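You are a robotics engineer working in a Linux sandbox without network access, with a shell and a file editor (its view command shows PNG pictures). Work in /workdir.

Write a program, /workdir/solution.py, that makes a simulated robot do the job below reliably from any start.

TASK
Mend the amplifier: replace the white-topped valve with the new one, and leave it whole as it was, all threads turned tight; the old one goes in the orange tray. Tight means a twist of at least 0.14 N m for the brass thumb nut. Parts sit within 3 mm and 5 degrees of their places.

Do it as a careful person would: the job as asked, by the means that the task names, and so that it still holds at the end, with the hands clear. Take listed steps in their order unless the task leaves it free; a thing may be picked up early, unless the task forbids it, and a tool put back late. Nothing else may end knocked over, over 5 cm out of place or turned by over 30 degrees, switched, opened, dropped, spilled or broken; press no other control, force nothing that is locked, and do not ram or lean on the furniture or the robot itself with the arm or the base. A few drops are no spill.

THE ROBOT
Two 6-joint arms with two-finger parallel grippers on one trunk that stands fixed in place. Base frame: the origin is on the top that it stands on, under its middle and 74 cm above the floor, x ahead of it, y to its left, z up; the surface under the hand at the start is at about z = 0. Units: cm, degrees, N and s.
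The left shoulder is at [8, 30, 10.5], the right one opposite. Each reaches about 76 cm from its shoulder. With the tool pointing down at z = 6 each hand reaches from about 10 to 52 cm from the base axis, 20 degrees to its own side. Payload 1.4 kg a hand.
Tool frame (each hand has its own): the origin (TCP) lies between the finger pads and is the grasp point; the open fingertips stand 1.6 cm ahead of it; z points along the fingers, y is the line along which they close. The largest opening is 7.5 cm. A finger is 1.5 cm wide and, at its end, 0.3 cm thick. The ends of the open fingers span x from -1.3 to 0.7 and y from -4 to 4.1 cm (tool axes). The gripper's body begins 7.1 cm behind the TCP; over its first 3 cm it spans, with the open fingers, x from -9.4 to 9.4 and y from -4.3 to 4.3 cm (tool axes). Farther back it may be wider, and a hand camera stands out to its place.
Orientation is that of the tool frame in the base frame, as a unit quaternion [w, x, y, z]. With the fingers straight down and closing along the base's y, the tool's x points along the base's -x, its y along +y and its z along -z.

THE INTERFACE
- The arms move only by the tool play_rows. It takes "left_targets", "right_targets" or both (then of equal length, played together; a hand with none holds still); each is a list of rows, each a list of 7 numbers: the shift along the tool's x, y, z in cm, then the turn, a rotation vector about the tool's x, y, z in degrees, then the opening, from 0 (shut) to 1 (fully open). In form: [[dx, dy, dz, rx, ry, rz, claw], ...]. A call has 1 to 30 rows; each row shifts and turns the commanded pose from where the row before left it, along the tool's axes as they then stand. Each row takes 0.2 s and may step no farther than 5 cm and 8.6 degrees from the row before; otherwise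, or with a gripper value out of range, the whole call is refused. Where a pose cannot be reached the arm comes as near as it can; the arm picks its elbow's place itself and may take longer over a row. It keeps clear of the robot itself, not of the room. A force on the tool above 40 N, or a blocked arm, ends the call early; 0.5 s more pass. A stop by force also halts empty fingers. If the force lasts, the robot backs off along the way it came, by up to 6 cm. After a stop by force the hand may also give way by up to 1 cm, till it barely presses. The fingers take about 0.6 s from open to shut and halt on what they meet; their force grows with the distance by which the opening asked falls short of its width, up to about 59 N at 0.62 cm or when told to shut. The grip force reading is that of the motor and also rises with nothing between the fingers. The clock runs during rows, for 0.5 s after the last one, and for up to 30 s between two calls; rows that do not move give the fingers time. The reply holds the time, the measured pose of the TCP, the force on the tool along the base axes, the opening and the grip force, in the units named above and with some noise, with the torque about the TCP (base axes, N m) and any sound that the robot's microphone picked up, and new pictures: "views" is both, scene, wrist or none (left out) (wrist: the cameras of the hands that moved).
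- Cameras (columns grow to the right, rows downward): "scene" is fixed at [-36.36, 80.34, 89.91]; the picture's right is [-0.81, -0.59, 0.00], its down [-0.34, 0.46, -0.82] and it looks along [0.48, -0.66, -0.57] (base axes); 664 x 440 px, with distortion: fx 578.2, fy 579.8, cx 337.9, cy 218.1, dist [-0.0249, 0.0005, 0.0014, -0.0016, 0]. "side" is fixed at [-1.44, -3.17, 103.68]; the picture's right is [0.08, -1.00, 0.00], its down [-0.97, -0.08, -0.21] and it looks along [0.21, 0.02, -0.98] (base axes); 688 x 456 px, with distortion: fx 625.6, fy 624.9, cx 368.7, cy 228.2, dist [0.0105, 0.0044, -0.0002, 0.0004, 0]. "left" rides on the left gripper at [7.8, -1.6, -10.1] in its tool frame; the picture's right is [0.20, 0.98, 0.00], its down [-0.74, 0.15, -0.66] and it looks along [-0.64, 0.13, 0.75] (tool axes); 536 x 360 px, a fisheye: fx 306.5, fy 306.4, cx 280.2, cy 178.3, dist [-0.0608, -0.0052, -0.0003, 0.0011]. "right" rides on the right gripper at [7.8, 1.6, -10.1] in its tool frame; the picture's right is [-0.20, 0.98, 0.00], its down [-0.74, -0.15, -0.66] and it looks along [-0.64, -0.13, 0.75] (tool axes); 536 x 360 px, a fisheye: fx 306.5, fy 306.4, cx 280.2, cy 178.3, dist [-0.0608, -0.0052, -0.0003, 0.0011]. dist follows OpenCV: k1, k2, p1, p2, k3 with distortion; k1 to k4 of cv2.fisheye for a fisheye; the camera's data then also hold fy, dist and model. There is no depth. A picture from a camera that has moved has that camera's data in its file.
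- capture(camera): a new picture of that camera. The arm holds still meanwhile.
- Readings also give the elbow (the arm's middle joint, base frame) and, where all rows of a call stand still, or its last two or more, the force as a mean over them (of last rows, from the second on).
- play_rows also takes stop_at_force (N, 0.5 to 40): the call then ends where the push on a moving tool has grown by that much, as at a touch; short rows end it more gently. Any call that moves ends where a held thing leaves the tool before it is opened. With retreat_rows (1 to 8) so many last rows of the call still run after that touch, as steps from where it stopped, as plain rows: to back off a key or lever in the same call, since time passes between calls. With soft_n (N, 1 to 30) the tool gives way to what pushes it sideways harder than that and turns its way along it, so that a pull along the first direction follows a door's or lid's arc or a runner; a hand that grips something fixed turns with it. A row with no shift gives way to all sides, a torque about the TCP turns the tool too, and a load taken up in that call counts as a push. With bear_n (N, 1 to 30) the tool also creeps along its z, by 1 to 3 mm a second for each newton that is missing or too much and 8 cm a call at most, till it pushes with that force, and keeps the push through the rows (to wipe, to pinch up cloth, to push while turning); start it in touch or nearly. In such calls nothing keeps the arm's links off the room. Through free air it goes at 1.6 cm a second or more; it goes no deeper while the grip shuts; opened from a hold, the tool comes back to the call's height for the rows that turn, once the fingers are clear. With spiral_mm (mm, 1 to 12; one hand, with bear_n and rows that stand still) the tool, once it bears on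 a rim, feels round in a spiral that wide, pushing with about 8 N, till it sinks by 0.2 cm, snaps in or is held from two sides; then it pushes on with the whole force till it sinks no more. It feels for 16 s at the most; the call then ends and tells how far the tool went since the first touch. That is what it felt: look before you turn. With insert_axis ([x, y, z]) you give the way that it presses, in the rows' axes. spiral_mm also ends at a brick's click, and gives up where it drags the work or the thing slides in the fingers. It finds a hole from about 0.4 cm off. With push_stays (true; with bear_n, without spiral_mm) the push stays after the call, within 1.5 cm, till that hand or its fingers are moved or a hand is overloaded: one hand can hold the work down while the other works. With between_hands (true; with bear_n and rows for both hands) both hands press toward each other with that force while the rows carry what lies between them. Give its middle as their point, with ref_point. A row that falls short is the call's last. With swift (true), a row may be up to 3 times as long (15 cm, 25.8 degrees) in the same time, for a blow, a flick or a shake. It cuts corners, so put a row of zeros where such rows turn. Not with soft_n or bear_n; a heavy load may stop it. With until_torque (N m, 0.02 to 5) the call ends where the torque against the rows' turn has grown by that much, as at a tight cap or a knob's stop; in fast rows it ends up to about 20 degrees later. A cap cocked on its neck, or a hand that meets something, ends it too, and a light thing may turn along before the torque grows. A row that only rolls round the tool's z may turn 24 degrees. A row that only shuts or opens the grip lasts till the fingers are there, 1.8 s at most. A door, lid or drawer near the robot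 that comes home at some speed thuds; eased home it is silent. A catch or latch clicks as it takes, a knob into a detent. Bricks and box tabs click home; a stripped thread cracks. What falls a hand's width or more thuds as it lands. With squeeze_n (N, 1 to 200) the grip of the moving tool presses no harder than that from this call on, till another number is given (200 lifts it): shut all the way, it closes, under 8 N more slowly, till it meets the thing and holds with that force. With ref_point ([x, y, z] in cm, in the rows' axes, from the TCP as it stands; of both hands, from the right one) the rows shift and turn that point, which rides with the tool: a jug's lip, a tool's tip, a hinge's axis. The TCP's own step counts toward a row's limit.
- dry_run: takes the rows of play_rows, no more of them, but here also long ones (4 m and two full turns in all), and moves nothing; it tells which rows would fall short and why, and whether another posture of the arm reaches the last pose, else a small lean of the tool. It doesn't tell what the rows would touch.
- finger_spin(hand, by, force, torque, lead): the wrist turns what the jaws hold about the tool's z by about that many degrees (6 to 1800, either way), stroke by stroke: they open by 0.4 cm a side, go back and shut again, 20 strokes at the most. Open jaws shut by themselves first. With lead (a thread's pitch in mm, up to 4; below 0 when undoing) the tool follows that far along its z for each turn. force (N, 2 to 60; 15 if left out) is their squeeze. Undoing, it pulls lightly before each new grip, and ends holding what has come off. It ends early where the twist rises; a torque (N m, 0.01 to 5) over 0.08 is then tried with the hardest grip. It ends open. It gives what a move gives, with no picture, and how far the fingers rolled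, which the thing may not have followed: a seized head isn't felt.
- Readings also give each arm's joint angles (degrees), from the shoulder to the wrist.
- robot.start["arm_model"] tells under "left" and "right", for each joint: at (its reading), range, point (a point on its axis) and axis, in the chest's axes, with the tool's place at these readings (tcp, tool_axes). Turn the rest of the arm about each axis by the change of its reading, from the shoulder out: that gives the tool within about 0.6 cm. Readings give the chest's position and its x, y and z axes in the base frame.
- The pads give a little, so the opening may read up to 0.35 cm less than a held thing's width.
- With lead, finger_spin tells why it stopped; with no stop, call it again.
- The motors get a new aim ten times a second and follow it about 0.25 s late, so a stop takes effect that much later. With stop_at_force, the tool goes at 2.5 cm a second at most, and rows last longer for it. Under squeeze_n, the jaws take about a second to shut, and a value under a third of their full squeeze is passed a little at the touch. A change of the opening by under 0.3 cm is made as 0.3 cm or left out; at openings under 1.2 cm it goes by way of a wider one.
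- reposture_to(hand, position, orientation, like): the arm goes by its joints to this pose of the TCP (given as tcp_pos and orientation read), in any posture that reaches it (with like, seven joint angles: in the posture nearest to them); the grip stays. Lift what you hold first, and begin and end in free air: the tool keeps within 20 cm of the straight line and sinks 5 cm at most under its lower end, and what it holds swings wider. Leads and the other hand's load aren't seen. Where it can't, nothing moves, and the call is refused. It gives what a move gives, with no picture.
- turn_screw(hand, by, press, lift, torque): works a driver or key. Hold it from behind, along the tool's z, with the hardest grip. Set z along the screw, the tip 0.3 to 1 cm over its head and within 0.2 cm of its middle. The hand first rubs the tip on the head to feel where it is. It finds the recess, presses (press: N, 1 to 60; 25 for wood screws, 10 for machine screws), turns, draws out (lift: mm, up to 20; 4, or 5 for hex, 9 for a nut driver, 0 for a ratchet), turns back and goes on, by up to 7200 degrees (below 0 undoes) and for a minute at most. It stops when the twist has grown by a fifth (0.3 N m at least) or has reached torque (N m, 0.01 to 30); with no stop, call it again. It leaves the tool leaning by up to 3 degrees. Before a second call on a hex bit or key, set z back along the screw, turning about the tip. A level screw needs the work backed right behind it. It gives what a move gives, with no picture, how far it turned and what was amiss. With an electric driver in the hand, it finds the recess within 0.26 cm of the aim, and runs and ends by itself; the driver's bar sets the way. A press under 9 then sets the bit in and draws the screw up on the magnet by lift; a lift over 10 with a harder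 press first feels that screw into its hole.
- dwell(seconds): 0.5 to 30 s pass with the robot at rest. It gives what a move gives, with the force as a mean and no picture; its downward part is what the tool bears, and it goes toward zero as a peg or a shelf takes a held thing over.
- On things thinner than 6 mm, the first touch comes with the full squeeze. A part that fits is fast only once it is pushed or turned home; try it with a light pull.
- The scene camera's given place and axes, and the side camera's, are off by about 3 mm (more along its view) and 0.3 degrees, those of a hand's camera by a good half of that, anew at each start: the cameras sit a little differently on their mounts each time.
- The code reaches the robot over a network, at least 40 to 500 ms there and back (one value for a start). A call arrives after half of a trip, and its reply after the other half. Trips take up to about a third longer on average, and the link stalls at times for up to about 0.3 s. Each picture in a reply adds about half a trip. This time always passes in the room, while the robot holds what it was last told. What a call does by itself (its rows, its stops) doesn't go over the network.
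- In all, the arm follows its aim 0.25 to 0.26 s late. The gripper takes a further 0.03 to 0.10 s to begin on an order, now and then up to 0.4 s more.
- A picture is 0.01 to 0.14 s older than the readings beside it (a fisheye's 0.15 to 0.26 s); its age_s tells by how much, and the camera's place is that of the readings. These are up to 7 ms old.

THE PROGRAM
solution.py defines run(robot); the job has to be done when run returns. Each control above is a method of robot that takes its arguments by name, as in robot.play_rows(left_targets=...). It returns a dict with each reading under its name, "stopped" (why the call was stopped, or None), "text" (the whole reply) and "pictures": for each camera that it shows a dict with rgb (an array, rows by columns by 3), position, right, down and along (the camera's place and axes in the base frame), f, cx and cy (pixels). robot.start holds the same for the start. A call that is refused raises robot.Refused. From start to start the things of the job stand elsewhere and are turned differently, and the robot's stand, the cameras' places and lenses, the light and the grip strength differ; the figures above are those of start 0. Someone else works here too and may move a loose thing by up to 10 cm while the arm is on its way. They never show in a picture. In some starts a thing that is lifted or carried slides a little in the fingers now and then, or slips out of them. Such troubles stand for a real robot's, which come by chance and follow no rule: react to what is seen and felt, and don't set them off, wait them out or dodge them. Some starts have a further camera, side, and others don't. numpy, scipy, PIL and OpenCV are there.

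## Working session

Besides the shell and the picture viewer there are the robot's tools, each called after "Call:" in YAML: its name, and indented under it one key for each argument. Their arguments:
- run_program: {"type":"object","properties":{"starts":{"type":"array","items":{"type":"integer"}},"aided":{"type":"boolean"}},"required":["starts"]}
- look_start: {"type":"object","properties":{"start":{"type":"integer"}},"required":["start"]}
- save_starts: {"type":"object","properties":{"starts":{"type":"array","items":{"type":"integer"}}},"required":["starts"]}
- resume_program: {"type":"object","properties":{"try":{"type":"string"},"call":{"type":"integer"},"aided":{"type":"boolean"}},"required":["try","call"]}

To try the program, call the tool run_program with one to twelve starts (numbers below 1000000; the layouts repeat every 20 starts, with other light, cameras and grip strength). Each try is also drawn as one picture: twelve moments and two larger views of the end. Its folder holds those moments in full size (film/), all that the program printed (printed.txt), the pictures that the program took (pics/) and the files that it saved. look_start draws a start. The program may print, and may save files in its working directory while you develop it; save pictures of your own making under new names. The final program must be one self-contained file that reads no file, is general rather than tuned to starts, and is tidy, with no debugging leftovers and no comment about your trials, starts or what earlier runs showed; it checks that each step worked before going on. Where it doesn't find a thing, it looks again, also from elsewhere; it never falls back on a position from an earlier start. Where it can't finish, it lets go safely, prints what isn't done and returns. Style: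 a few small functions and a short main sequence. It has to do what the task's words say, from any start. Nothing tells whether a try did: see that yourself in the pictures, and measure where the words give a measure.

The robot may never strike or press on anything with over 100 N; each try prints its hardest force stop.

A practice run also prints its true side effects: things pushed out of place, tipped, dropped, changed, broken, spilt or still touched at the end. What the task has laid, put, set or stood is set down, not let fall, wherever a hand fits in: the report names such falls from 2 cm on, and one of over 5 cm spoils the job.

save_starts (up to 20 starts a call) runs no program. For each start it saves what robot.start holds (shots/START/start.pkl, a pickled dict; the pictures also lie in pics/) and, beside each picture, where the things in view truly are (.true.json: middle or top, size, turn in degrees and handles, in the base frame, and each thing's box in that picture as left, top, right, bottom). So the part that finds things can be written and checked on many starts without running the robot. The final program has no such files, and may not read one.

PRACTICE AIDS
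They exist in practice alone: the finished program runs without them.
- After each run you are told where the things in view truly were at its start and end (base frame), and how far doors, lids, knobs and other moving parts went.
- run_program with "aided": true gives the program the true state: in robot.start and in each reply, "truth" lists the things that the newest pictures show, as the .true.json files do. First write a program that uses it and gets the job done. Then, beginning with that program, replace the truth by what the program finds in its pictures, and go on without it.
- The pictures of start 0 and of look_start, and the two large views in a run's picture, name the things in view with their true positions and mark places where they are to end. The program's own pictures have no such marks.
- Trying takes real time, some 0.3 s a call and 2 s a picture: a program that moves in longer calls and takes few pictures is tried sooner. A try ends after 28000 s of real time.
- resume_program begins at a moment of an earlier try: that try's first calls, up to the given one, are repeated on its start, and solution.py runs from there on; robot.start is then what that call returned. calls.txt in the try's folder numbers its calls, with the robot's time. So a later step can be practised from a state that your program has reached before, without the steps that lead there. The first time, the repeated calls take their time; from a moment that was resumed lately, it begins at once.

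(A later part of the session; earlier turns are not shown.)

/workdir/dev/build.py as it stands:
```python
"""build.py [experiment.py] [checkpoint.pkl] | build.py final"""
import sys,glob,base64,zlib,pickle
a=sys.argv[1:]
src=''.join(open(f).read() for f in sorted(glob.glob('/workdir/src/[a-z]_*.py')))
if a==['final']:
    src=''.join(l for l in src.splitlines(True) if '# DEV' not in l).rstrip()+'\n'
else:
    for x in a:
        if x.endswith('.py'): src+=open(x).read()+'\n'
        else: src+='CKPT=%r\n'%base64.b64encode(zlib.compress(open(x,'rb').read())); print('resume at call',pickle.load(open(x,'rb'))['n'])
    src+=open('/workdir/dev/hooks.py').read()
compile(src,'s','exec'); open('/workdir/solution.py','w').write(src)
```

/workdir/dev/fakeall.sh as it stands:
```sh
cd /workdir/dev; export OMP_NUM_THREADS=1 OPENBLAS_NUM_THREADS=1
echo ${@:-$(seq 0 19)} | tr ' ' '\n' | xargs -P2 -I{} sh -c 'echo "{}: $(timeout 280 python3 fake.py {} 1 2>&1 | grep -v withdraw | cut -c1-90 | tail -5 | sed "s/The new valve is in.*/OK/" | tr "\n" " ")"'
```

```bash
cd /workdir/dev; ls; wc -l /workdir/src/*.py
```

```text
a1.py
a2.py
a3.py
a4.py
a5.py
a6.py
a7.py
a8.py
ampe.py
ampt.py
ba.py
base0.py
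build.py
calls.py
cl1.py
cl2.py
cl3.py
e1.py
e2.py
e3.py
e4.py
e5.py
e6.py
e7.py
e8.py
ed.py
exact.py
exact2.py
exact3.py
fake.py
fakeall.sh
fault_body.py
fing.py
gd1.py
gd2.py
geo.py
hooks.py
inhand.py
lg.sh
lib.py
mk27.sh
mkfault.py
mont.py
moved.py
nu1.py
nu2.py
nu3.py
nu4.py
plan.py
plot.py
probe.py
rec.py
roll.py
rp.py
shiny.py
show.py
slid.py
t1.py
t2.py
t3.py
t4.py
t5.py
t6.py
tw.py
vfit.py
vis0.py
vp1.py
x0.py
x1.py
x1full.py
x2.py
x_fault.py
x_probe.py
   82 /workdir/src/a_geom.py
  147 /workdir/src/b_shapes.py
  264 /workdir/src/c_vision.py
   66 /workdir/src/d_kin.py
  241 /workdir/src/e_arm.py
  108 /workdir/src/f_colour.py
  170 /workdir/src/g_world.py
  241 /workdir/src/h_find.py
  317 /workdir/src/i_handle.py
  116 /workdir/src/j_nuts.py
  152 /workdir/src/k_job.py
 1904 total
```

```bash
cd /workdir/dev; python3 build.py; time bash fakeall.sh 2>&1 | tail -40
```

```text
0: OK cpu 17 s, memory 278 MB  sim 566 cpu 17 calls 362 
1: OK cpu 18 s, memory 274 MB  sim 541 cpu 18 calls 362 
3: OK cpu 17 s, memory 292 MB  sim 547 cpu 17 calls 362 
2: OK cpu 27 s, memory 261 MB  sim 549 cpu 27 calls 362 
4: OK cpu 17 s, memory 258 MB  sim 561 cpu 17 calls 366 
5: OK cpu 17 s, memory 285 MB  sim 555 cpu 17 calls 364 
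6: OK cpu 16 s, memory 276 MB  sim 564 cpu 15 calls 363 
7: OK cpu 15 s, memory 286 MB  sim 545 cpu 15 calls 361 
8: OK cpu 30 s, memory 276 MB  sim 547 cpu 30 calls 363 
9: OK cpu 21 s, memory 281 MB  sim 558 cpu 21 calls 362 
11: OK cpu 15 s, memory 269 MB  sim 562 cpu 15 calls 362 
10: OK cpu 17 s, memory 262 MB  sim 569 cpu 16 calls 366 
13: OK cpu 16 s, memory 282 MB  sim 530 cpu 16 calls 360 
12: OK cpu 18 s, memory 257 MB  sim 594 cpu 17 calls 384 
14: OK cpu 17 s, memory 269 MB  sim 545 cpu 17 calls 361 
15: OK cpu 18 s, memory 277 MB  sim 556 cpu 18 calls 361 
16: OK cpu 16 s, memory 283 MB  sim 548 cpu 16 calls 362 
17: OK cpu 19 s, memory 273 MB  sim 568 cpu 19 calls 365 
19: OK cpu 16 s, memory 279 MB  sim 517 cpu 16 calls 360 
18: #190 no free way for the left arm OK cpu 38 s, memory 252 MB  sim 572 cpu 38 calls 387 
real	3m23.607s
user	6m14.401s
sys	0m10.622s
```

```bash
cd /workdir/dev; cat build.py; cat hooks.py; cat ../src/a_geom.py ../src/b_shapes.py
```

```text
"""build.py [experiment.py] [checkpoint.pkl] | build.py final"""
import sys,glob,base64,zlib,pickle
a=sys.argv[1:]
src=''.join(open(f).read() for f in sorted(glob.glob('/workdir/src/[a-z]_*.py')))
if a==['final']:
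    src=''.join(l for l in src.splitlines(True) if '# DEV' not in l).rstrip()+'\n'
else:
    for x in a:
        if x.endswith('.py'): src+=open(x).read()+'\n'
        else: src+='CKPT=%r\n'%base64.b64encode(zlib.compress(open(x,'rb').read())); print('resume at call',pickle.load(open(x,'rb'))['n'])
    src+=open('/workdir/dev/hooks.py').read()
compile(src,'s','exec'); open('/workdir/solution.py','w').write(src)
# ---- DEV hooks
import pickle, traceback, time, resource
np.set_printoptions(precision=2, suppress=True, linewidth=200)
LOG=[dict(n=0)]; NCALL=[0]; OUT=open('log.txt','w')
PK=open('log.pkl','wb')
def _flush():
    pickle.dump(LOG.pop(),PK); PK.flush()
def P(*a):
    print(*a,file=OUT,flush=True)
    if a[0]=='MISHAP': print('#%d'%NCALL[0],a[1])
def _notes(r): return [l for l in r['text'].split('\n') if not l.startswith(('left_','right_','chest','time','stops so far')) and 'joints allow' not in l and l not in('taken','')]
def _state(w):
    T=w.things+[t for a in w.arms for t in (a.foot,a.camera,a.hand)]+w.cameras
    ref=lambda p: None if p is None else ('arm',w.arms.index(p)) if p in w.arms else ('thing',T.index(p))
    return dict(heights=w.heights.astype(np.int8),casts=[t.cast for t in T],old=ref(w.old),mean=w.belief.mean.copy(),cov=w.belief.cov.astype(np.float32),things=[(t.local,ref(t.parent)) for t in T],
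        arms=[dict(aim=a.aim,command=a.command,bias=a.bias,opening=a.opening,adrift=a.adrift,held=ref(a.held)) for a in w.arms],
        reading={k:v for k,v in w.reading.items() if k not in('pictures','arm_model')})
def _restore(w,s):
    T=w.things+[t for a in w.arms for t in (a.foot,a.camera,a.hand)]+w.cameras
    de=lambda p: None if p is None else (w.arms if p[0]=='arm' else T)[p[1]]
    w.belief.mean,w.belief.cov=s['mean'].copy(),s['cov'].astype(float)+1e-6*np.eye(len(s['cov']))
    for t,(l,p) in zip(T,s['things']): t.local,t.parent=l,de(p)
    w.reading.update(s['reading']); w.heights[:len(s["heights"])]=s["heights"]; w.old=de(s['old'])
    for t,c in zip(T,s['casts']): t.cast=c
    for v in w.valves*bool(w.old): v.solids=valve_solids('white' if v is w.old else 'getter')
    for a,d in zip(w.arms,s['arms']):
        a.__dict__.update(d); a.held=de(d['held']); a.joints=a.chain.solve(tool_pose(w.reading,a.side)); a.hand.solids=hand_solids(round(float(a.read('gripper_width')),1))
def _trace(w,control,args,r):
    NCALL[0]+=1
    _flush()
    LOG.append(dict(n=NCALL[0],control=control,args=args,cpu=time.process_time(),reply={k:v if k!='pictures' else {c:dict(p,rgb=None) for c,p in v.items()} for k,v in r.items() if k!='arm_model'}))
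    n=_notes(r)
    if n or r['stopped']: P('  #%d'%NCALL[0],control,r.get('time'),n or r['stopped'])
def _note(w,view,things,sh,ln):
    res=list(zip(sh,ln)); arm=view.camera.parent
    LOG[-1].setdefault('fits',[]).append(dict(state=_state(w),things=[w.things.index(t) if t in w.things else -1 for t in things],res=res,
        uv=getattr(view,'dots',[np.zeros((0,2))])[0],good=getattr(view,'dots',[0,[]])[1]))
    P('  #%d look'%NCALL[0],view.camera.name[:2],' '.join('%s %.2f/%d'%(t.name.split()[-1][:5],*x) for t,x in zip(things,res)))
World.say=lambda w,*a:P(*a); World.trace=_trace; World.note=_note
def checkpoint(w,name):
    P('== checkpoint',name,'call',NCALL[0],'t',w.reading['time'])
    st={k:v for k,v in w.robot.start.items()} if 'START' not in globals() else START
    st=dict(st,pictures={c:{k:v for k,v in p.items() if k!='rgb'} for c,p in st['pictures'].items()})
    pickle.dump(dict(state=_state(w),start=st,n=NCALL[0]),open('ck_%s.pkl'%name,'wb'))
def resumed(robot):
    global START
    import base64,zlib
    ck=pickle.loads(zlib.decompress(base64.b64decode(CKPT))); START=ck['start']
    class R: start=START
    w=World(R); w.robot=robot; _restore(w,ck['state']); w.chart([]); w.reading.update(robot.start); NCALL[0]=ck['n']
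    return w
def truth(w,name): return [t for t in w.reading.get('truth',[]) if t['name']==name and 'centre' in t]
def tshow(w,name): P('   truth',name,[(t['centre'],t['yaw'],t['tilt']) for t in truth(w,name)])
_run=run
def run(robot):
    LOG[0]['start']=robot.start
    try: _run(robot)
    except Exception: P(traceback.format_exc()); print(traceback.format_exc()[-400:])
    finally: _flush(); P('cpu %.0f s, memory %.0f MB'%(time.process_time(),resource.getrusage(0).ru_maxrss/1000))
"""Replace the white-topped valve of the amplifier.

Every thing has a model of convex solids. Its outline is fitted to the pictures by a Kalman filter that also
learns how far the arms and the cameras are from their readings. Units: cm, degrees, N.
"""
import contextlib
import copy
import functools
import itertools

import cv2
import numpy as np
from scipy import ndimage
from scipy.spatial import ConvexHull
from scipy.spatial.transform import Rotation

UP = np.array([0.0, 0.0, 1.0])


class Failed(Exception):
    """A step did not work."""


# ---------------------------------------------------------------- geometry

def pose(p=(0, 0, 0), r=(0, 0, 0)):
    """A 4 x 4 pose from a position and a rotation vector or matrix."""
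    T = np.eye(4)
    T[:3, :3] = r if np.ndim(r) == 2 else cv2.Rodrigues(np.radians(np.asarray(r, float)))[0]
    T[:3, 3] = p
    return T


def random_poses(rng, count, low=0, high=0):
    """Poses turned any way, with positions between two corners."""
    T = np.tile(np.eye(4), (count, 1, 1))
    T[:, :3, :3], T[:, :3, 3] = Rotation.random(count, rng).as_matrix(), rng.uniform(low, high, (count, 3))
    return T


def inv(T):
    return np.linalg.inv(T)


def norm(v):
    return np.linalg.norm(v, axis=-1)


def unit(v):
    return np.asarray(v, float) / (norm(v)[..., None] + 1e-12)


def rotvec(T):
    return Rotation.from_matrix(T[..., :3, :3]).as_rotvec(degrees=True)


def apply(T, points):
    """Points moved by a pose, or by each of many poses."""
    return np.asarray(points, float) @ np.swapaxes(T[..., :3, :3], -1, -2) + (T[:3, 3] if T.ndim == 2 else T[..., None, :3, 3])


def raised(T, height):
    return pose(UP * height) @ T


def turned(angle):
    return pose(r=UP * angle)


heading = lambda v: np.degrees(np.arctan2(v[1], v[0]))  # DEV
lean = lambda T: np.degrees(np.arccos(np.clip(T[2, 2], -1, 1)))  # DEV
def angle_about(axis, a, b):
    return np.degrees(np.arctan2(np.cross(a, b) @ axis, np.sum(a * b, -1) - (a @ axis) * (b @ axis)))


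def between(A, B, step=0.5, turn=3.0):
    """Poses on the straight way from A (left out) to B."""
    shift, spin = B[:3, 3] - A[:3, 3], rotvec(inv(A) @ B)
    n = int(np.ceil(max(1, norm(shift) / step, norm(spin) / turn)))
    return np.array([pose(shift * k / n) @ A @ pose(r=spin * k / n) for k in range(1, n + 1)])


# ---------------------------------------------------------------- models of the things

COLOURS = {"table": (165, 150, 125), "maroon": (100, 55, 58), "black": (58, 58, 57), "metal": (165, 165, 165),
           "white": (175, 173, 165), "brass": (170, 130, 30), "wood": (160, 112, 68), "orange": (185, 78, 22),
           "brown": (48, 36, 32), "glass": (110, 102, 88), "getter": (45, 44, 46), "hole": (70, 60, 58),
           "bore": (75, 52, 26), "ivory": (175, 173, 165)}
SHINY = ["metal", "getter", "brass"]


class Solid:
    """A convex piece of a thing. Only a `seen` one gives outlines, only a `hard` one is an obstacle."""

    def __init__(self, points, colour, seen=True, hard=True):
        points = np.asarray(points, float)
        hull = ConvexHull(points)
        self.planes, face = np.unique(hull.equations.round(5) + 0.0, axis=0, return_inverse=True)
        face = face.ravel()
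        edges = [(*np.delete(hull.simplices[i], k), face[i], face[j])
                 for i, row in enumerate(hull.neighbors) for k, j in enumerate(row) if face[i] < face[j]]
        self.ends, self.faces = points[np.array(edges)[:, :2]], np.array(edges)[:, 2:]
        self.centre = points.mean(0)
        self.radius = norm(points - self.centre).max()
        self.points, self.colour, self.seen, self.hard = points, colour, seen, hard

    def outline(self, eye, spacing):
        """Points on the silhouette and the direction of the edge at each."""
        facing = (self.planes @ [*eye, 1] > 0)[self.faces]
        a, b = self.ends[facing[:, 0] != facing[:, 1]].transpose(1, 0, 2)
        reach = np.cumsum(norm(b - a))
        if not len(reach):
            return a, a
        n = int(max(6, reach[-1] / spacing))
        at = (np.arange(n) + 0.5) * reach[-1] / n
        k = np.searchsorted(reach, at)
        along = unit(b - a)[k]
        return b[k] - along * (reach[k] - at)[:, None], along

    def depth(self, eye, rays):
        """How far along each ray the solid is met (inf where it is missed)."""
        out = np.full(len(rays), np.inf)
        towards = self.centre - eye
        near = towards @ towards - (rays @ towards) ** 2 < self.radius ** 2
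        slope = rays[near] @ self.planes[:, :3].T + 1e-12
        t = -(self.planes @ [*eye, 1]) / slope
        enter, leave = np.where(slope < 0, t, 0).max(1), np.where(slope > 0, t, np.inf).min(1)
        out[near] = np.where((enter < leave) & (enter > 0), enter, np.inf)
        return out

    def distance(self, points):
        return (points @ self.planes[:, :3].T + self.planes[:, 3]).max(-1)


def box(xs, ys, zs, bevel=0.0):
    corners = np.array(list(itertools.product(xs, ys, zs)), float)
    inward = np.sign(corners.mean(0) - corners) * bevel
    return np.vstack([corners + inward * (1 - axis) for axis in np.eye(3)])


def lathe(profile, x=0.0, y=0.0, sides=20):
    """A round body from (radius, z) pairs."""
    a = np.arange(sides) * 2 * np.pi / sides
    grow = 1 + (np.pi / sides) ** 2 / 3
    return np.vstack([np.c_[x + r * grow * np.cos(a), y + r * grow * np.sin(a), np.full(sides, z)] for r, z in profile])


def rod(radius, low, high, x=0.0, y=0.0, sides=20):
    return lathe([(radius, low), (radius, high)], x, y, sides)


# The amplifier's frame lies on the table under the middle socket: x along the row of valves, y to the back.
# The guard's frame lies on its top, a nut's on its underside, a valve's at its pin tips with x to its mark.
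SOCKETS, STUDS = (-5.0, 0.0, 5.0), (-9.7, 9.7)
SEAT_Z, GUARD_Z, STUD_Z = 4.0, 14.8, 16.0
PIN_LENGTH, GUARD_DEPTH, NUT_HEIGHT, HOLDER_Z, TRAY_FLOOR = 1.4, 1.4, 1.46, 3.4, 0.4
PINS = (0.6, 0), (0, 0.8), (-1, 0), (0, -0.8)


def amplifier_solids():
    solids = [Solid(box((-11.45, 11.45), (-3.755, 10.165), (0.49, 5), 0.1), "maroon"),
              Solid(rod(1.28, 5, 9.12, 0, 7.67, 12), "metal", seen=False),
              Solid(rod(1.28, 9.12, 9.13, 0, 7.67), "metal", hard=False),
              Solid(box((7.6, 9.8), (-5.7, -3.8), (1.6, 3.8)), "black", seen=False)]
    for x in (-6, 6):
        solids.append(Solid(box((x - 2.94, x + 2.94), (5.35, 9.65), (4.8, 9.93), 0.2), "black"))
    for x in STUDS:
        solids += [Solid(rod(0.59, 5, 14.6, x, 0, 12), "metal"), Solid(rod(0.25, 14.6, STUD_Z, x, 0, 10), "metal")]
    for x in SOCKETS:
        solids += [Solid(rod(1.78, 5, 5.39, x), "ivory", hard=False),
                   Solid(box((x - 0.15, x + 0.15), (-2.95, -2.1), (5, 5.02)), "ivory", hard=False)]
        solids += [Solid(rod(0.24, 5.39, 5.4, x + b, -a, 10), "hole", hard=False) for a, b in PINS]
    return solids


def guard_solids():
    solids = [Solid(box((-11, 11), (-2.6, 2.6), (-0.2, 0)), "metal")]
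    solids += [Solid(box((-11, 11), (s * 2.6, s * 2.4), (-GUARD_DEPTH, -0.1)), "metal") for s in (-1, 1)]
    holes = [(1.4 * i, 1.2 * j) for i in range(-5, 6) for j in (-1, 0, 1)] + [(x, 0) for x in STUDS]
    return solids + [Solid(rod(0.335, z, z + 0.01, x, y, 10), colour, hard=False) for x, y in holes for z, colour in ((0, "hole"), (-0.21, "table"))]


def nut_solids():
    return [Solid(rod(1.055, 0.4, NUT_HEIGHT), "brass"), Solid(rod(0.6, 0, 0.4), "brass"),
            Solid(rod(0.31, -0.01, NUT_HEIGHT + 0.01, sides=10), "bore", hard=False)]


def valve_solids(top):
    dome = [(1.42, 6.62)] + [(1.42 * np.cos(a), 8.1 + 1.52 * np.sin(a)) for a in np.radians([0, 20, 40, 60, 82])]
    solids = [Solid(rod(1.485, PIN_LENGTH, 3.8), "brown"), Solid(rod(1.38, 3.8, 6.62, sides=12), "glass", seen=False),
              Solid(lathe(dome, sides=16), top, seen=top != "glass"),
              Solid(box((1.48, 1.52), (-0.125, 0.125), (1.8, 3.2)), "ivory", hard=False)]
    pin = [(0.08, 0), (0.16, 0.2), (0.16, PIN_LENGTH)]
    return solids + [Solid(lathe(pin, x, y, 8), "brass", seen=False, hard=False) for x, y in PINS]


def holder_solids():
    return [Solid(rod(3.4, 0, HOLDER_Z, sides=28), "wood"), Solid(rod(1.58, HOLDER_Z, HOLDER_Z + 0.01), "bore", hard=False)]


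def tray_solids():
    rim = np.vstack([lathe([(0.9, 0), (1.05, 2.8)], x, y, 16) for x in (-3.2, 3.2) for y in (-5.2, 5.2)])
    rim = np.vstack([rim, box((-3.8, 3.8), (-5.8, 5.8), (0, 2.8))])
    walls = [rim[rim @ outward > 0.99] for s in (-1, 1) for outward in ((s / 3.8, 0, 0), (0, s / 5.8, 0))]
    return [Solid(points, "orange") for points in walls + [box((-3.8, 3.8), (-5.8, 5.8), (0, TRAY_FLOOR))]]


@functools.cache
def hand_solids(width):
    tip = [(0.55, 0, 1.57), (0.55, 0.31, 1.57), (-0.7, 0, 1.55), (-0.7, 0.25, 1.55)]
    waist = [(0.555, 0.1, -1.08), (0.555, 0.76, -1.08), (-2.93, 0.065, -1.08), (-2.93, 0.5, -1.08)]
    root = [(0.555, 0.3, -5), (0.555, 2.38, -5), (-5.35, 0.275, -3.6), (-5.35, 1, -3.6)]
    heel = [(1, 0.3, -7), (1, 2.7, -7), (1, 2.7, -5.2), (-7, 0.3, -7), (-7, 0.3, -4.8), (-7, 2.5, -7)]
    fingers = [Solid((np.array(points) + [0, width / 2, 0]) * [1, s, 1], "black", seen)
               for points, seen in ((tip + waist, True), (waist + root, True), (root + heel, False)) for s in (-1, 1)]
    return fingers + [Solid(box((-9.4, 1.2), (-6, 6), (-9.3, -6.3)), "black", seen=False)]


def hand_balls(width, camera_y):
    """Balls (x, y, z, radius) that fill a hand, in the tool frame."""
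    finger = [(0.4, 1.45, 0.2), (-0.7, 1.45, 0.2), (0.4, 0.3, 0.35), (-1.1, 0.3, 0.35), (0.3, -1.2, 0.5), (-1.9, -1.2, 0.5),
              (0, -2.7, 0.8), (-2.9, -2.7, 0.8), (-0.3, -4.3, 1.2), (-4.5, -4.5, 1.1), (-0.4, -6, 1.45), (-3, -6, 1.45),
              (-6.3, -5.8, 1.3), (-8.5, -6.3, 1.3)]
    balls = [(x, s * (width / 2 + r), z, r) for x, z, r in finger for s in (-1, 1)]
    balls += [(x, y, -8.4, 1.7) for x in (-8, -4.4, -0.7) for y in (-3, 0, 3)]
    balls += [(-4.4, 0, z, 3.3) for z in (-11.5, -15, -18.5)] + [(-8.3, 0, -10.3, 1.5)]
    return np.array(balls + [(x, camera_y * x / 8, -12.3, 1.1) for x in (1.5, 3.5, 5.5)] + [(8.7, camera_y, -11.5, 2.3)])
```

```bash
cd /workdir; cat src/c_vision.py src/d_kin.py
```

```text
# ---------------------------------------------------------------- seeing

GAMMA = 2.0


class Belief:
    """The joint Gaussian estimate of all errors, in blocks of six numbers."""

    def __init__(self):
        self.mean, self.cov = np.zeros(0), np.zeros((0, 0))

    def add(self, sigma):
        block = np.arange(6) + len(self.mean)
        self.mean, self.cov = np.pad(self.mean, (0, 6)), np.pad(self.cov, (0, 6))
        self.forget(block, sigma)
        return block

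    def forget(self, block, sigma, keep=0.0):
        """Keep only a share of what is known of a block; the rest is drawn anew with this spread."""
        keep = np.broadcast_to(keep, 6)
        self.mean[block] *= keep
        self.cov[block] *= keep[:, None]
        self.cov[:, block] *= keep
        self.loosen(block, sigma * np.sqrt(1 - keep ** 2))

    def loosen(self, block, sigma, axes=np.eye(6)):
        self.cov[np.ix_(block, block)] += axes * np.square(sigma) @ axes.T + 1e-8 * np.eye(6)

    def save(self):
        return self.mean.copy(), self.cov.copy()

    def restore(self, saved):
        self.mean, self.cov = saved[0].copy(), saved[1].copy()


class Thing:
    """A rigid thing, placed in the base frame or on a parent (another thing or a hand)."""

    def __init__(self, name, solids, belief, **traits):
        self.name, self.solids, self.belief = name, solids, belief
        self.block, self.local, self.parent = belief.add(np.zeros(6)), None, None
        self.round, self.keyed, self.cast, self.seat, self.last = False, False, 0, None, pose((10, 0, 0))
        self.__dict__.update(traits)

    def put(self, local, sigma=np.zeros(6), parent=None):
        self.local, self.parent = local, parent
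        self.belief.forget(self.block, np.zeros(6))
        self.loosen(sigma)

    def twin(self, belief):
        """A copy in another belief, which stays where this thing now is."""
        return Thing(self.name, self.solids, belief, round=self.round, local=self.pose())

    def move_to(self, parent, sigma):
        """From now on the thing rides on this parent."""
        self.put(inv(parent.pose()) @ self.pose() if parent else self.pose(), sigma, parent)

    def loosen(self, sigma, frame=None):
        """Allow for an unknown shift and turn about the axes of a frame (by default the thing's own)."""
        D = np.eye(4) if frame is None else inv(self.pose()) @ frame
        axes = np.kron(np.eye(2), D[:3, :3])
        axes[:3, 3:] = np.radians(np.cross(D[:3, 3], D[:3, :3].T).T)
        axes[5] *= not self.round
        self.belief.loosen(self.block, sigma, axes)

    def relative(self, x=None):
        error = (self.belief.mean if x is None else x)[self.block]
        return self.local @ pose(error[:3], error[3:])

    def pose(self, x=None):
        return self.parent.pose(x) @ self.relative(x) if self.parent else self.relative(x)

    def corners(self):
        return np.vstack([solid.points for solid in self.solids])

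    def middle(self):
        return apply(self.pose(), (self.corners().min(0) + self.corners().max(0)) / 2)

    def waver(self):
        """By how many degrees the turn of the thing is in doubt."""
        draws = np.random.default_rng(0).multivariate_normal(self.belief.mean, self.belief.cov, 30, check_valid="ignore")
        return np.std([rotvec(inv(self.pose()) @ self.pose(x)) for x in draws])

    def blocks(self):
        return [*self.block, *(self.parent.blocks() if self.parent else [])]


def tones(rgb):
    """Brightness, redness and yellowness on a log scale, where differences do not depend on light and cast."""
    r, g, b = np.moveaxis(np.log(np.asarray(rgb, np.float32) + 14), -1, 0)
    return np.stack([(r + g + b) * 0.1, r - g, g - b], -1)


def sample(image, uv):
    flat = uv.reshape(len(uv), -1, 2).astype(np.float32)
    values = cv2.remap(image, flat, None, cv2.INTER_LINEAR, borderMode=cv2.BORDER_REPLICATE)
    return values.reshape(uv.shape[:-1] + image.shape[2:])


class View:
    """A picture, its lens, the camera (a Thing) that took it and the balls (x, y, z, radius) that stand in its way."""

    def __init__(self, picture, camera, balls):
        rgb = np.asarray(picture["rgb"], np.float32)
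        self.tones = tones(cv2.GaussianBlur(rgb, (0, 0), 0.6)) - camera.cast
        self.light = cv2.GaussianBlur((rgb / 255) ** GAMMA, (0, 0), 0.6)
        self.size = np.array(rgb.shape[1::-1])
        self.focal = np.array([picture["f"], picture.get("fy", picture["f"])])
        self.middle = np.array([picture["cx"], picture["cy"]])
        self.dist = np.asarray(picture.get("dist", np.zeros(5)), float)
        self.fisheye = picture.get("model") == "fisheye"
        self.camera, self.eye = camera, camera.pose()
        self.centres, self.radii = apply(inv(self.eye), balls[:, :3]), balls[:, 3]

    def pixels(self, points):
        """Pixels of points given in the camera's frame."""
        k, flat = self.dist, points[..., :2]
        if self.fisheye:
            t = np.arctan2(norm(flat), points[..., 2])[..., None]
            xy = unit(flat) * t * np.polyval([*k[3::-1], 1], np.minimum(t * t, 3))
        else:
            xy = flat / np.maximum(points[..., 2:], 1e-3)
            r = np.minimum(np.sum(xy * xy, -1, keepdims=True), 2)
            xy = xy * (np.polyval([k[4], k[1], k[0], 1], r) + 2 * (xy @ k[[3, 2]])[..., None]) + r * k[[3, 2]]
        return xy * self.focal + self.middle

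    def rays(self, uv):
        K = np.array([[self.focal[0], 0, self.middle[0]], [0, self.focal[1], self.middle[1]], [0, 0, 1]])
        undistort = cv2.fisheye.undistortPoints if self.fisheye else cv2.undistortPoints
        xy = undistort(np.asarray(uv, float).reshape(-1, 1, 2), K, self.dist)[:, 0]
        return unit(np.c_[xy, np.ones(len(xy))])

    def shows(self, uv, border=4):
        inside = ((uv > border) & (uv < self.size - 1 - border)).all(-1)
        return inside & (norm((uv - self.middle) / self.focal) < 0.93)

    def probe(self, image, points):
        """What an image of this view holds at points of the room, and whether they lie in it."""
        uv = self.pixels(apply(inv(self.eye), points))
        return sample(image, uv), self.shows(uv)


def first_hits(view, things, uv):
    """For each pixel the nearest solid (None for the table or an arm) and its distance."""
    rays, eye = view.rays(uv), view.camera.pose()
    along = rays @ view.centres.T
    blocked = (along > 0) & (norm(view.centres) ** 2 - along ** 2 < view.radii ** 2)
    solids, depths = [None], [np.where(blocked, along, 1e4).min(1)]
    for thing in things:
        C = inv(thing.pose()) @ eye
        local = rays @ C[:3, :3].T
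        for solid in thing.solids:
            solids.append(solid)
            depths.append(solid.depth(C[:3, 3], local))
    return np.array(solids, object)[np.argmin(depths, 0)], np.min(depths, 0)


class Outline:
    """The visible outline of some things in a view, with the change of colour expected across it."""

    def __init__(self, view, things, scene):
        self.view, self.things = view, list(things)
        rows = []
        for k, thing in enumerate(things):
            C = inv(view.camera.pose()) @ thing.pose()
            eye = inv(C)[:3, 3]
            for solid in (s for s in thing.solids if s.seen):
                points, along = solid.outline(eye, 4 * norm(solid.centre - eye) / view.focal[0])
                uv = view.pixels(apply(C, np.stack([points, points + along * 0.01, points * 0.99 + solid.centre * 0.01])))
                out = unit(uv[1] - uv[0])[:, ::-1] * [1, -1]
                out *= np.sign(np.sum(out * (uv[0] - uv[2]), 1))[:, None]
                rows.append((points, uv[0], out, np.full(len(out), k), np.full(len(out), solid), norm(points - eye)))
        points, uv, out, owner, solid, depth = map(np.concatenate, zip(*rows))
        keep = view.shows(uv) & (view.focal[0] * np.array([s.radius for s in solid]) > 2 * depth)
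        hit, far = first_hits(view, scene, np.clip(np.vstack([uv - out * 0.7, uv + out * 2]), 0, view.size))
        (inner, outer), far = hit.reshape(2, -1), far[len(uv):]
        inside = np.array([s.colour for s in solid])
        outside = np.array([s.colour if s else "table" for s in outer])
        jump = tones([COLOURS[c] for c in inside]) - tones([COLOURS[c] for c in outside])
        keep &= (inner == solid) & (norm(jump) > 0.1) & (outside != "glass") & (far > depth - 1)
        self.points, self.out, self.owner, self.solid = points[keep], out[keep], owner[keep], solid[keep]
        self.jump, self.shiny = jump[keep], (np.isin(inside, SHINY) | np.isin(outside, SHINY))[keep]

    def pixels(self, x=None):
        to_camera = inv(self.view.camera.pose(x))
        T = np.array([to_camera @ thing.pose(x) for thing in self.things])[self.owner]
        return self.view.pixels(np.einsum("nij,nj->ni", T[:, :3, :3], self.points) + T[:, :3, 3])

    def jacobian(self, x, free):
        uv = self.pixels(x)
        return uv, np.stack([self.pixels(x + 1e-3 * step) - uv for step in np.eye(len(x))[free]], -1) * 1e3

    def agreement(self, image, uv, gap):
        """How well (0 to 1) the colours to both sides of the pixels uv[..., point, :] fit the outline."""
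        seen = sample(image, uv - self.out * gap) - sample(image, uv + self.out * gap)
        size = np.maximum(norm(self.jump), 0.1)
        along = np.sum(seen * self.jump, -1) / size
        fit = along * np.abs(along) / (norm(seen) + 1e-6) / size
        return np.clip(np.where(self.shiny, np.maximum(fit, np.minimum(norm(seen) * 3, 0.5)), fit) * 1.4, 0, 1)

    def edges(self, uv, reach):
        """The offset in pixels from each point to the fitting edge nearby, and the trust in it."""
        offsets = np.arange(-reach - 0.5, reach + 0.6, 0.5)
        line = uv + offsets[:, None, None] * self.out
        slope = norm(sample(self.view.light, line + self.out * 0.7) - sample(self.view.light, line - self.out * 0.7))
        before, here, after = slope[:-2], slope[1:-1], slope[2:]
        trust = self.agreement(self.view.tones, line[1:-1], 1.6) * here / (here + 0.012) * (here >= before) * (here > after)
        best = (trust * here ** 0.3 * np.exp(-(offsets[1:-1, None] / reach) ** 2)).argmax(0), np.arange(len(uv))
        peak = 0.25 * (after - before)[best] / np.maximum((2 * here - before - after)[best], 1e-3)
        return offsets[1:-1][best[0]] + np.clip(peak, -0.25, 0.25), trust[best]


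def search(outline, belief, free, rounds=7, tries=500):
    """Move the estimate to where the outline fits best, by ever narrower random draws from the prior."""
    uv, J = outline.jacobian(belief.mean, free)
    root = np.linalg.cholesky(belief.cov[np.ix_(free, free)] + 1e-9 * np.eye(len(free)))
    _, gain, modes = np.linalg.svd(J.reshape(-1, len(free)) @ root / np.sqrt(len(uv)), full_matrices=False)
    basis = root @ modes[gain > 1].T
    if gain[0] < 1.5:
        return
    moves, gain = (J @ basis).reshape(-1, basis.shape[1]).T, gain[gain > 1]
    rng, elite = np.random.default_rng(0), np.zeros((1, len(gain)))
    for spread in np.geomspace(1.3 * gain[0], 0.8, rounds):
        blur = np.clip(spread / 3, 1, 4)
        draws = elite[rng.integers(len(elite), size=tries)] + rng.normal(size=(tries, len(gain))) * np.minimum(spread / gain, 1.3)
        draws = np.vstack([elite, draws])
        image = cv2.GaussianBlur(outline.view.tones, (0, 0), blur * 0.7)
        score = outline.agreement(image, uv + (draws @ moves).reshape(len(draws), -1, 2), 1.5 * blur).mean(1)
        elite = draws[np.argsort(0.002 * np.sum(draws ** 2, 1) - score)[:12]]
    belief.mean[free] += basis @ elite[0]


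def fit(view, things, scene, belief):
    """Update the belief from one view. Returns for each thing the share of its outline found, and its length.

    Blur makes a thing look a little larger or smaller all round, so that part of the misses is not used.
    """
    outline = Outline(view, things, scene)
    free = np.unique(view.camera.blocks() + [i for thing in things for i in thing.blocks()])
    prior, P = belief.mean.copy(), belief.cov[:, free]
    if len(outline.owner) >= 8:
        search(outline, belief, free)
    for reach, tolerance, renew in ((4, 2.0, True), (2.5, 1.0, False), (2, 0.6, True)):
        outline = Outline(view, things, scene) if renew else outline
        if len(outline.owner) < 8:
            belief.mean = prior
            return [(0.0, 0)] * len(things)
        uv, J = outline.jacobian(belief.mean, free)
        H = np.einsum("ni,nik->nk", outline.out, J)
        miss, trust = outline.edges(uv, reach)
        wanted = miss + H @ (belief.mean - prior)[free]
        for _ in range(5):
            weights = (outline.owner == np.arange(len(things))[:, None]) * trust / (1 + (miss / tolerance) ** 2) ** 2
            weighted = H.T * weights.sum(0) - (weights @ H).T / (weights.sum(1) + 1) @ weights
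            gain = P @ inv(np.eye(len(free)) + weighted @ H @ P[free])
            belief.mean = prior + gain @ weighted @ wanted
            miss = wanted - H @ (belief.mean - prior)[free]
    shrink = gain @ weighted @ H @ P.T
    belief.cov = belief.cov - (shrink + shrink.T) / 2
    found = (np.abs(miss) < 1) & (trust > 0.2)
    view.dots = outline.pixels().astype(np.float32), found  # DEV
    return [(found[outline.owner == k].sum() / max(1, n), n) for k, n in enumerate(np.bincount(outline.owner, minlength=len(things)))]


# ---------------------------------------------------------------- the arms

JOINTS = [0, 1, 3, 4, 5, 6]


class Chain:
    """Kinematics of an arm; all methods take many postures or poses at once."""

    def __init__(self, start, side):
        model = start["arm_model"][side]
        chest = pose(start["chest position"], np.transpose(start["chest axes"]))
        self.at = np.array(model["at"])[JOINTS]
        self.low, self.high = np.array(model["range"])[JOINTS].T
        self.points = apply(chest, np.array(model["point"])[JOINTS])
        self.axes = unit(np.array(model["axis"])[JOINTS] @ chest[:3, :3].T)
        self.home = chest @ pose(model["tcp"], Rotation.from_matrix(np.transpose(model["tool_axes"])).as_matrix())
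        self.twists = np.zeros((6, 4, 4))
        self.twists[:, :3, :3] = np.cross(np.eye(3), self.axes[:, None])
        self.twists[:, :3, 3] = np.cross(self.points, self.axes)
        self.wrist = self.points[5] + self.axes[5] * ((self.points[4] - self.points[5]) @ self.axes[5])

    def turn(self, joint, angle):
        a, twist = np.radians(angle)[..., None, None], self.twists[joint]
        return np.eye(4) + np.sin(a) * twist + (1 - np.cos(a)) * (twist @ twist)

    def links(self, q):
        """The displacement of each link from the posture of the model."""
        turns = self.turn(slice(None), q - self.at)
        return list(itertools.accumulate(np.moveaxis(turns, -3, 0), np.matmul))

    def tool(self, q):
        return self.links(q)[5] @ self.home

    def solve(self, T):
        """Joint angles for tool poses, whatever the joints' ranges; nan where the arm is too short."""
        p, (swing, pitch, _, _, yaw, roll) = self.points, self.axes
        G = T @ inv(self.home)
        d0 = angle_about(swing, self.wrist - p[0], (G @ [*self.wrist, 1])[..., :3] - p[0])
        G = self.turn(0, -d0) @ G
        pointing, rest = G[..., :3, :3] @ roll, angle_about(yaw, pitch, roll)
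        d4 = np.sign(rest) * np.degrees(np.arccos(np.clip(pointing @ pitch, -1, 1))) - rest
        total = angle_about(pitch, self.turn(4, d4)[..., :3, :3] @ roll, pointing)
        hand = self.turn(3, total) @ self.turn(4, d4)
        d5 = angle_about(roll, yaw, (inv(hand) @ G)[..., :3, :3] @ yaw)
        reach = (G @ inv(hand @ self.turn(5, d5)) @ [*p[3], 1])[..., :3] - p[1]
        upper, fore = p[2] - p[1], p[3] - p[2]
        cosine = (norm(reach) ** 2 - upper @ upper - fore @ fore) / (2 * norm(upper) * norm(fore))
        d2 = np.degrees(np.arccos(np.where(np.abs(cosine) < 1, cosine, np.nan))) - angle_about(pitch, upper, fore)
        d1 = angle_about(pitch, upper + self.turn(2, d2)[..., :3, :3] @ fore, reach)
        return self.at + np.stack([d0, d1, d2, total - d1 - d2, d4, d5], -1)

    def room(self, q):
        """Degrees left to the nearest end of a joint."""
        return np.nan_to_num(np.minimum(q - self.low, self.high - q).min(-1), nan=-99)

    def balls(self, q):
        """Balls that fill the arm from its foot to its wrist; the first seven are the foot and the upper arm."""
        p, links = self.points, self.links(q)
        across = unit(np.cross(p[3] - p[2], self.axes[1]))
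        spots = [(0, p[0] - UP * 2, 5.5)] + [(1, p[1] + (p[2] - p[1]) * t, 5 - t * (t < 1)) for t in np.linspace(0, 1, 6)]
        spots += [(2, p[2] + (p[3] - p[2]) * t + across * 6 * (1 - t), 4) for t in np.linspace(0, 1, 6)]
        spots += [(3, self.wrist + unit(p[4] - self.wrist) * 6, 4)]
        centres = np.stack([(links[k] @ [*point, 1])[..., :3] for k, point, _ in spots], -2)
        return centres, np.array([radius for _, _, radius in spots])
```

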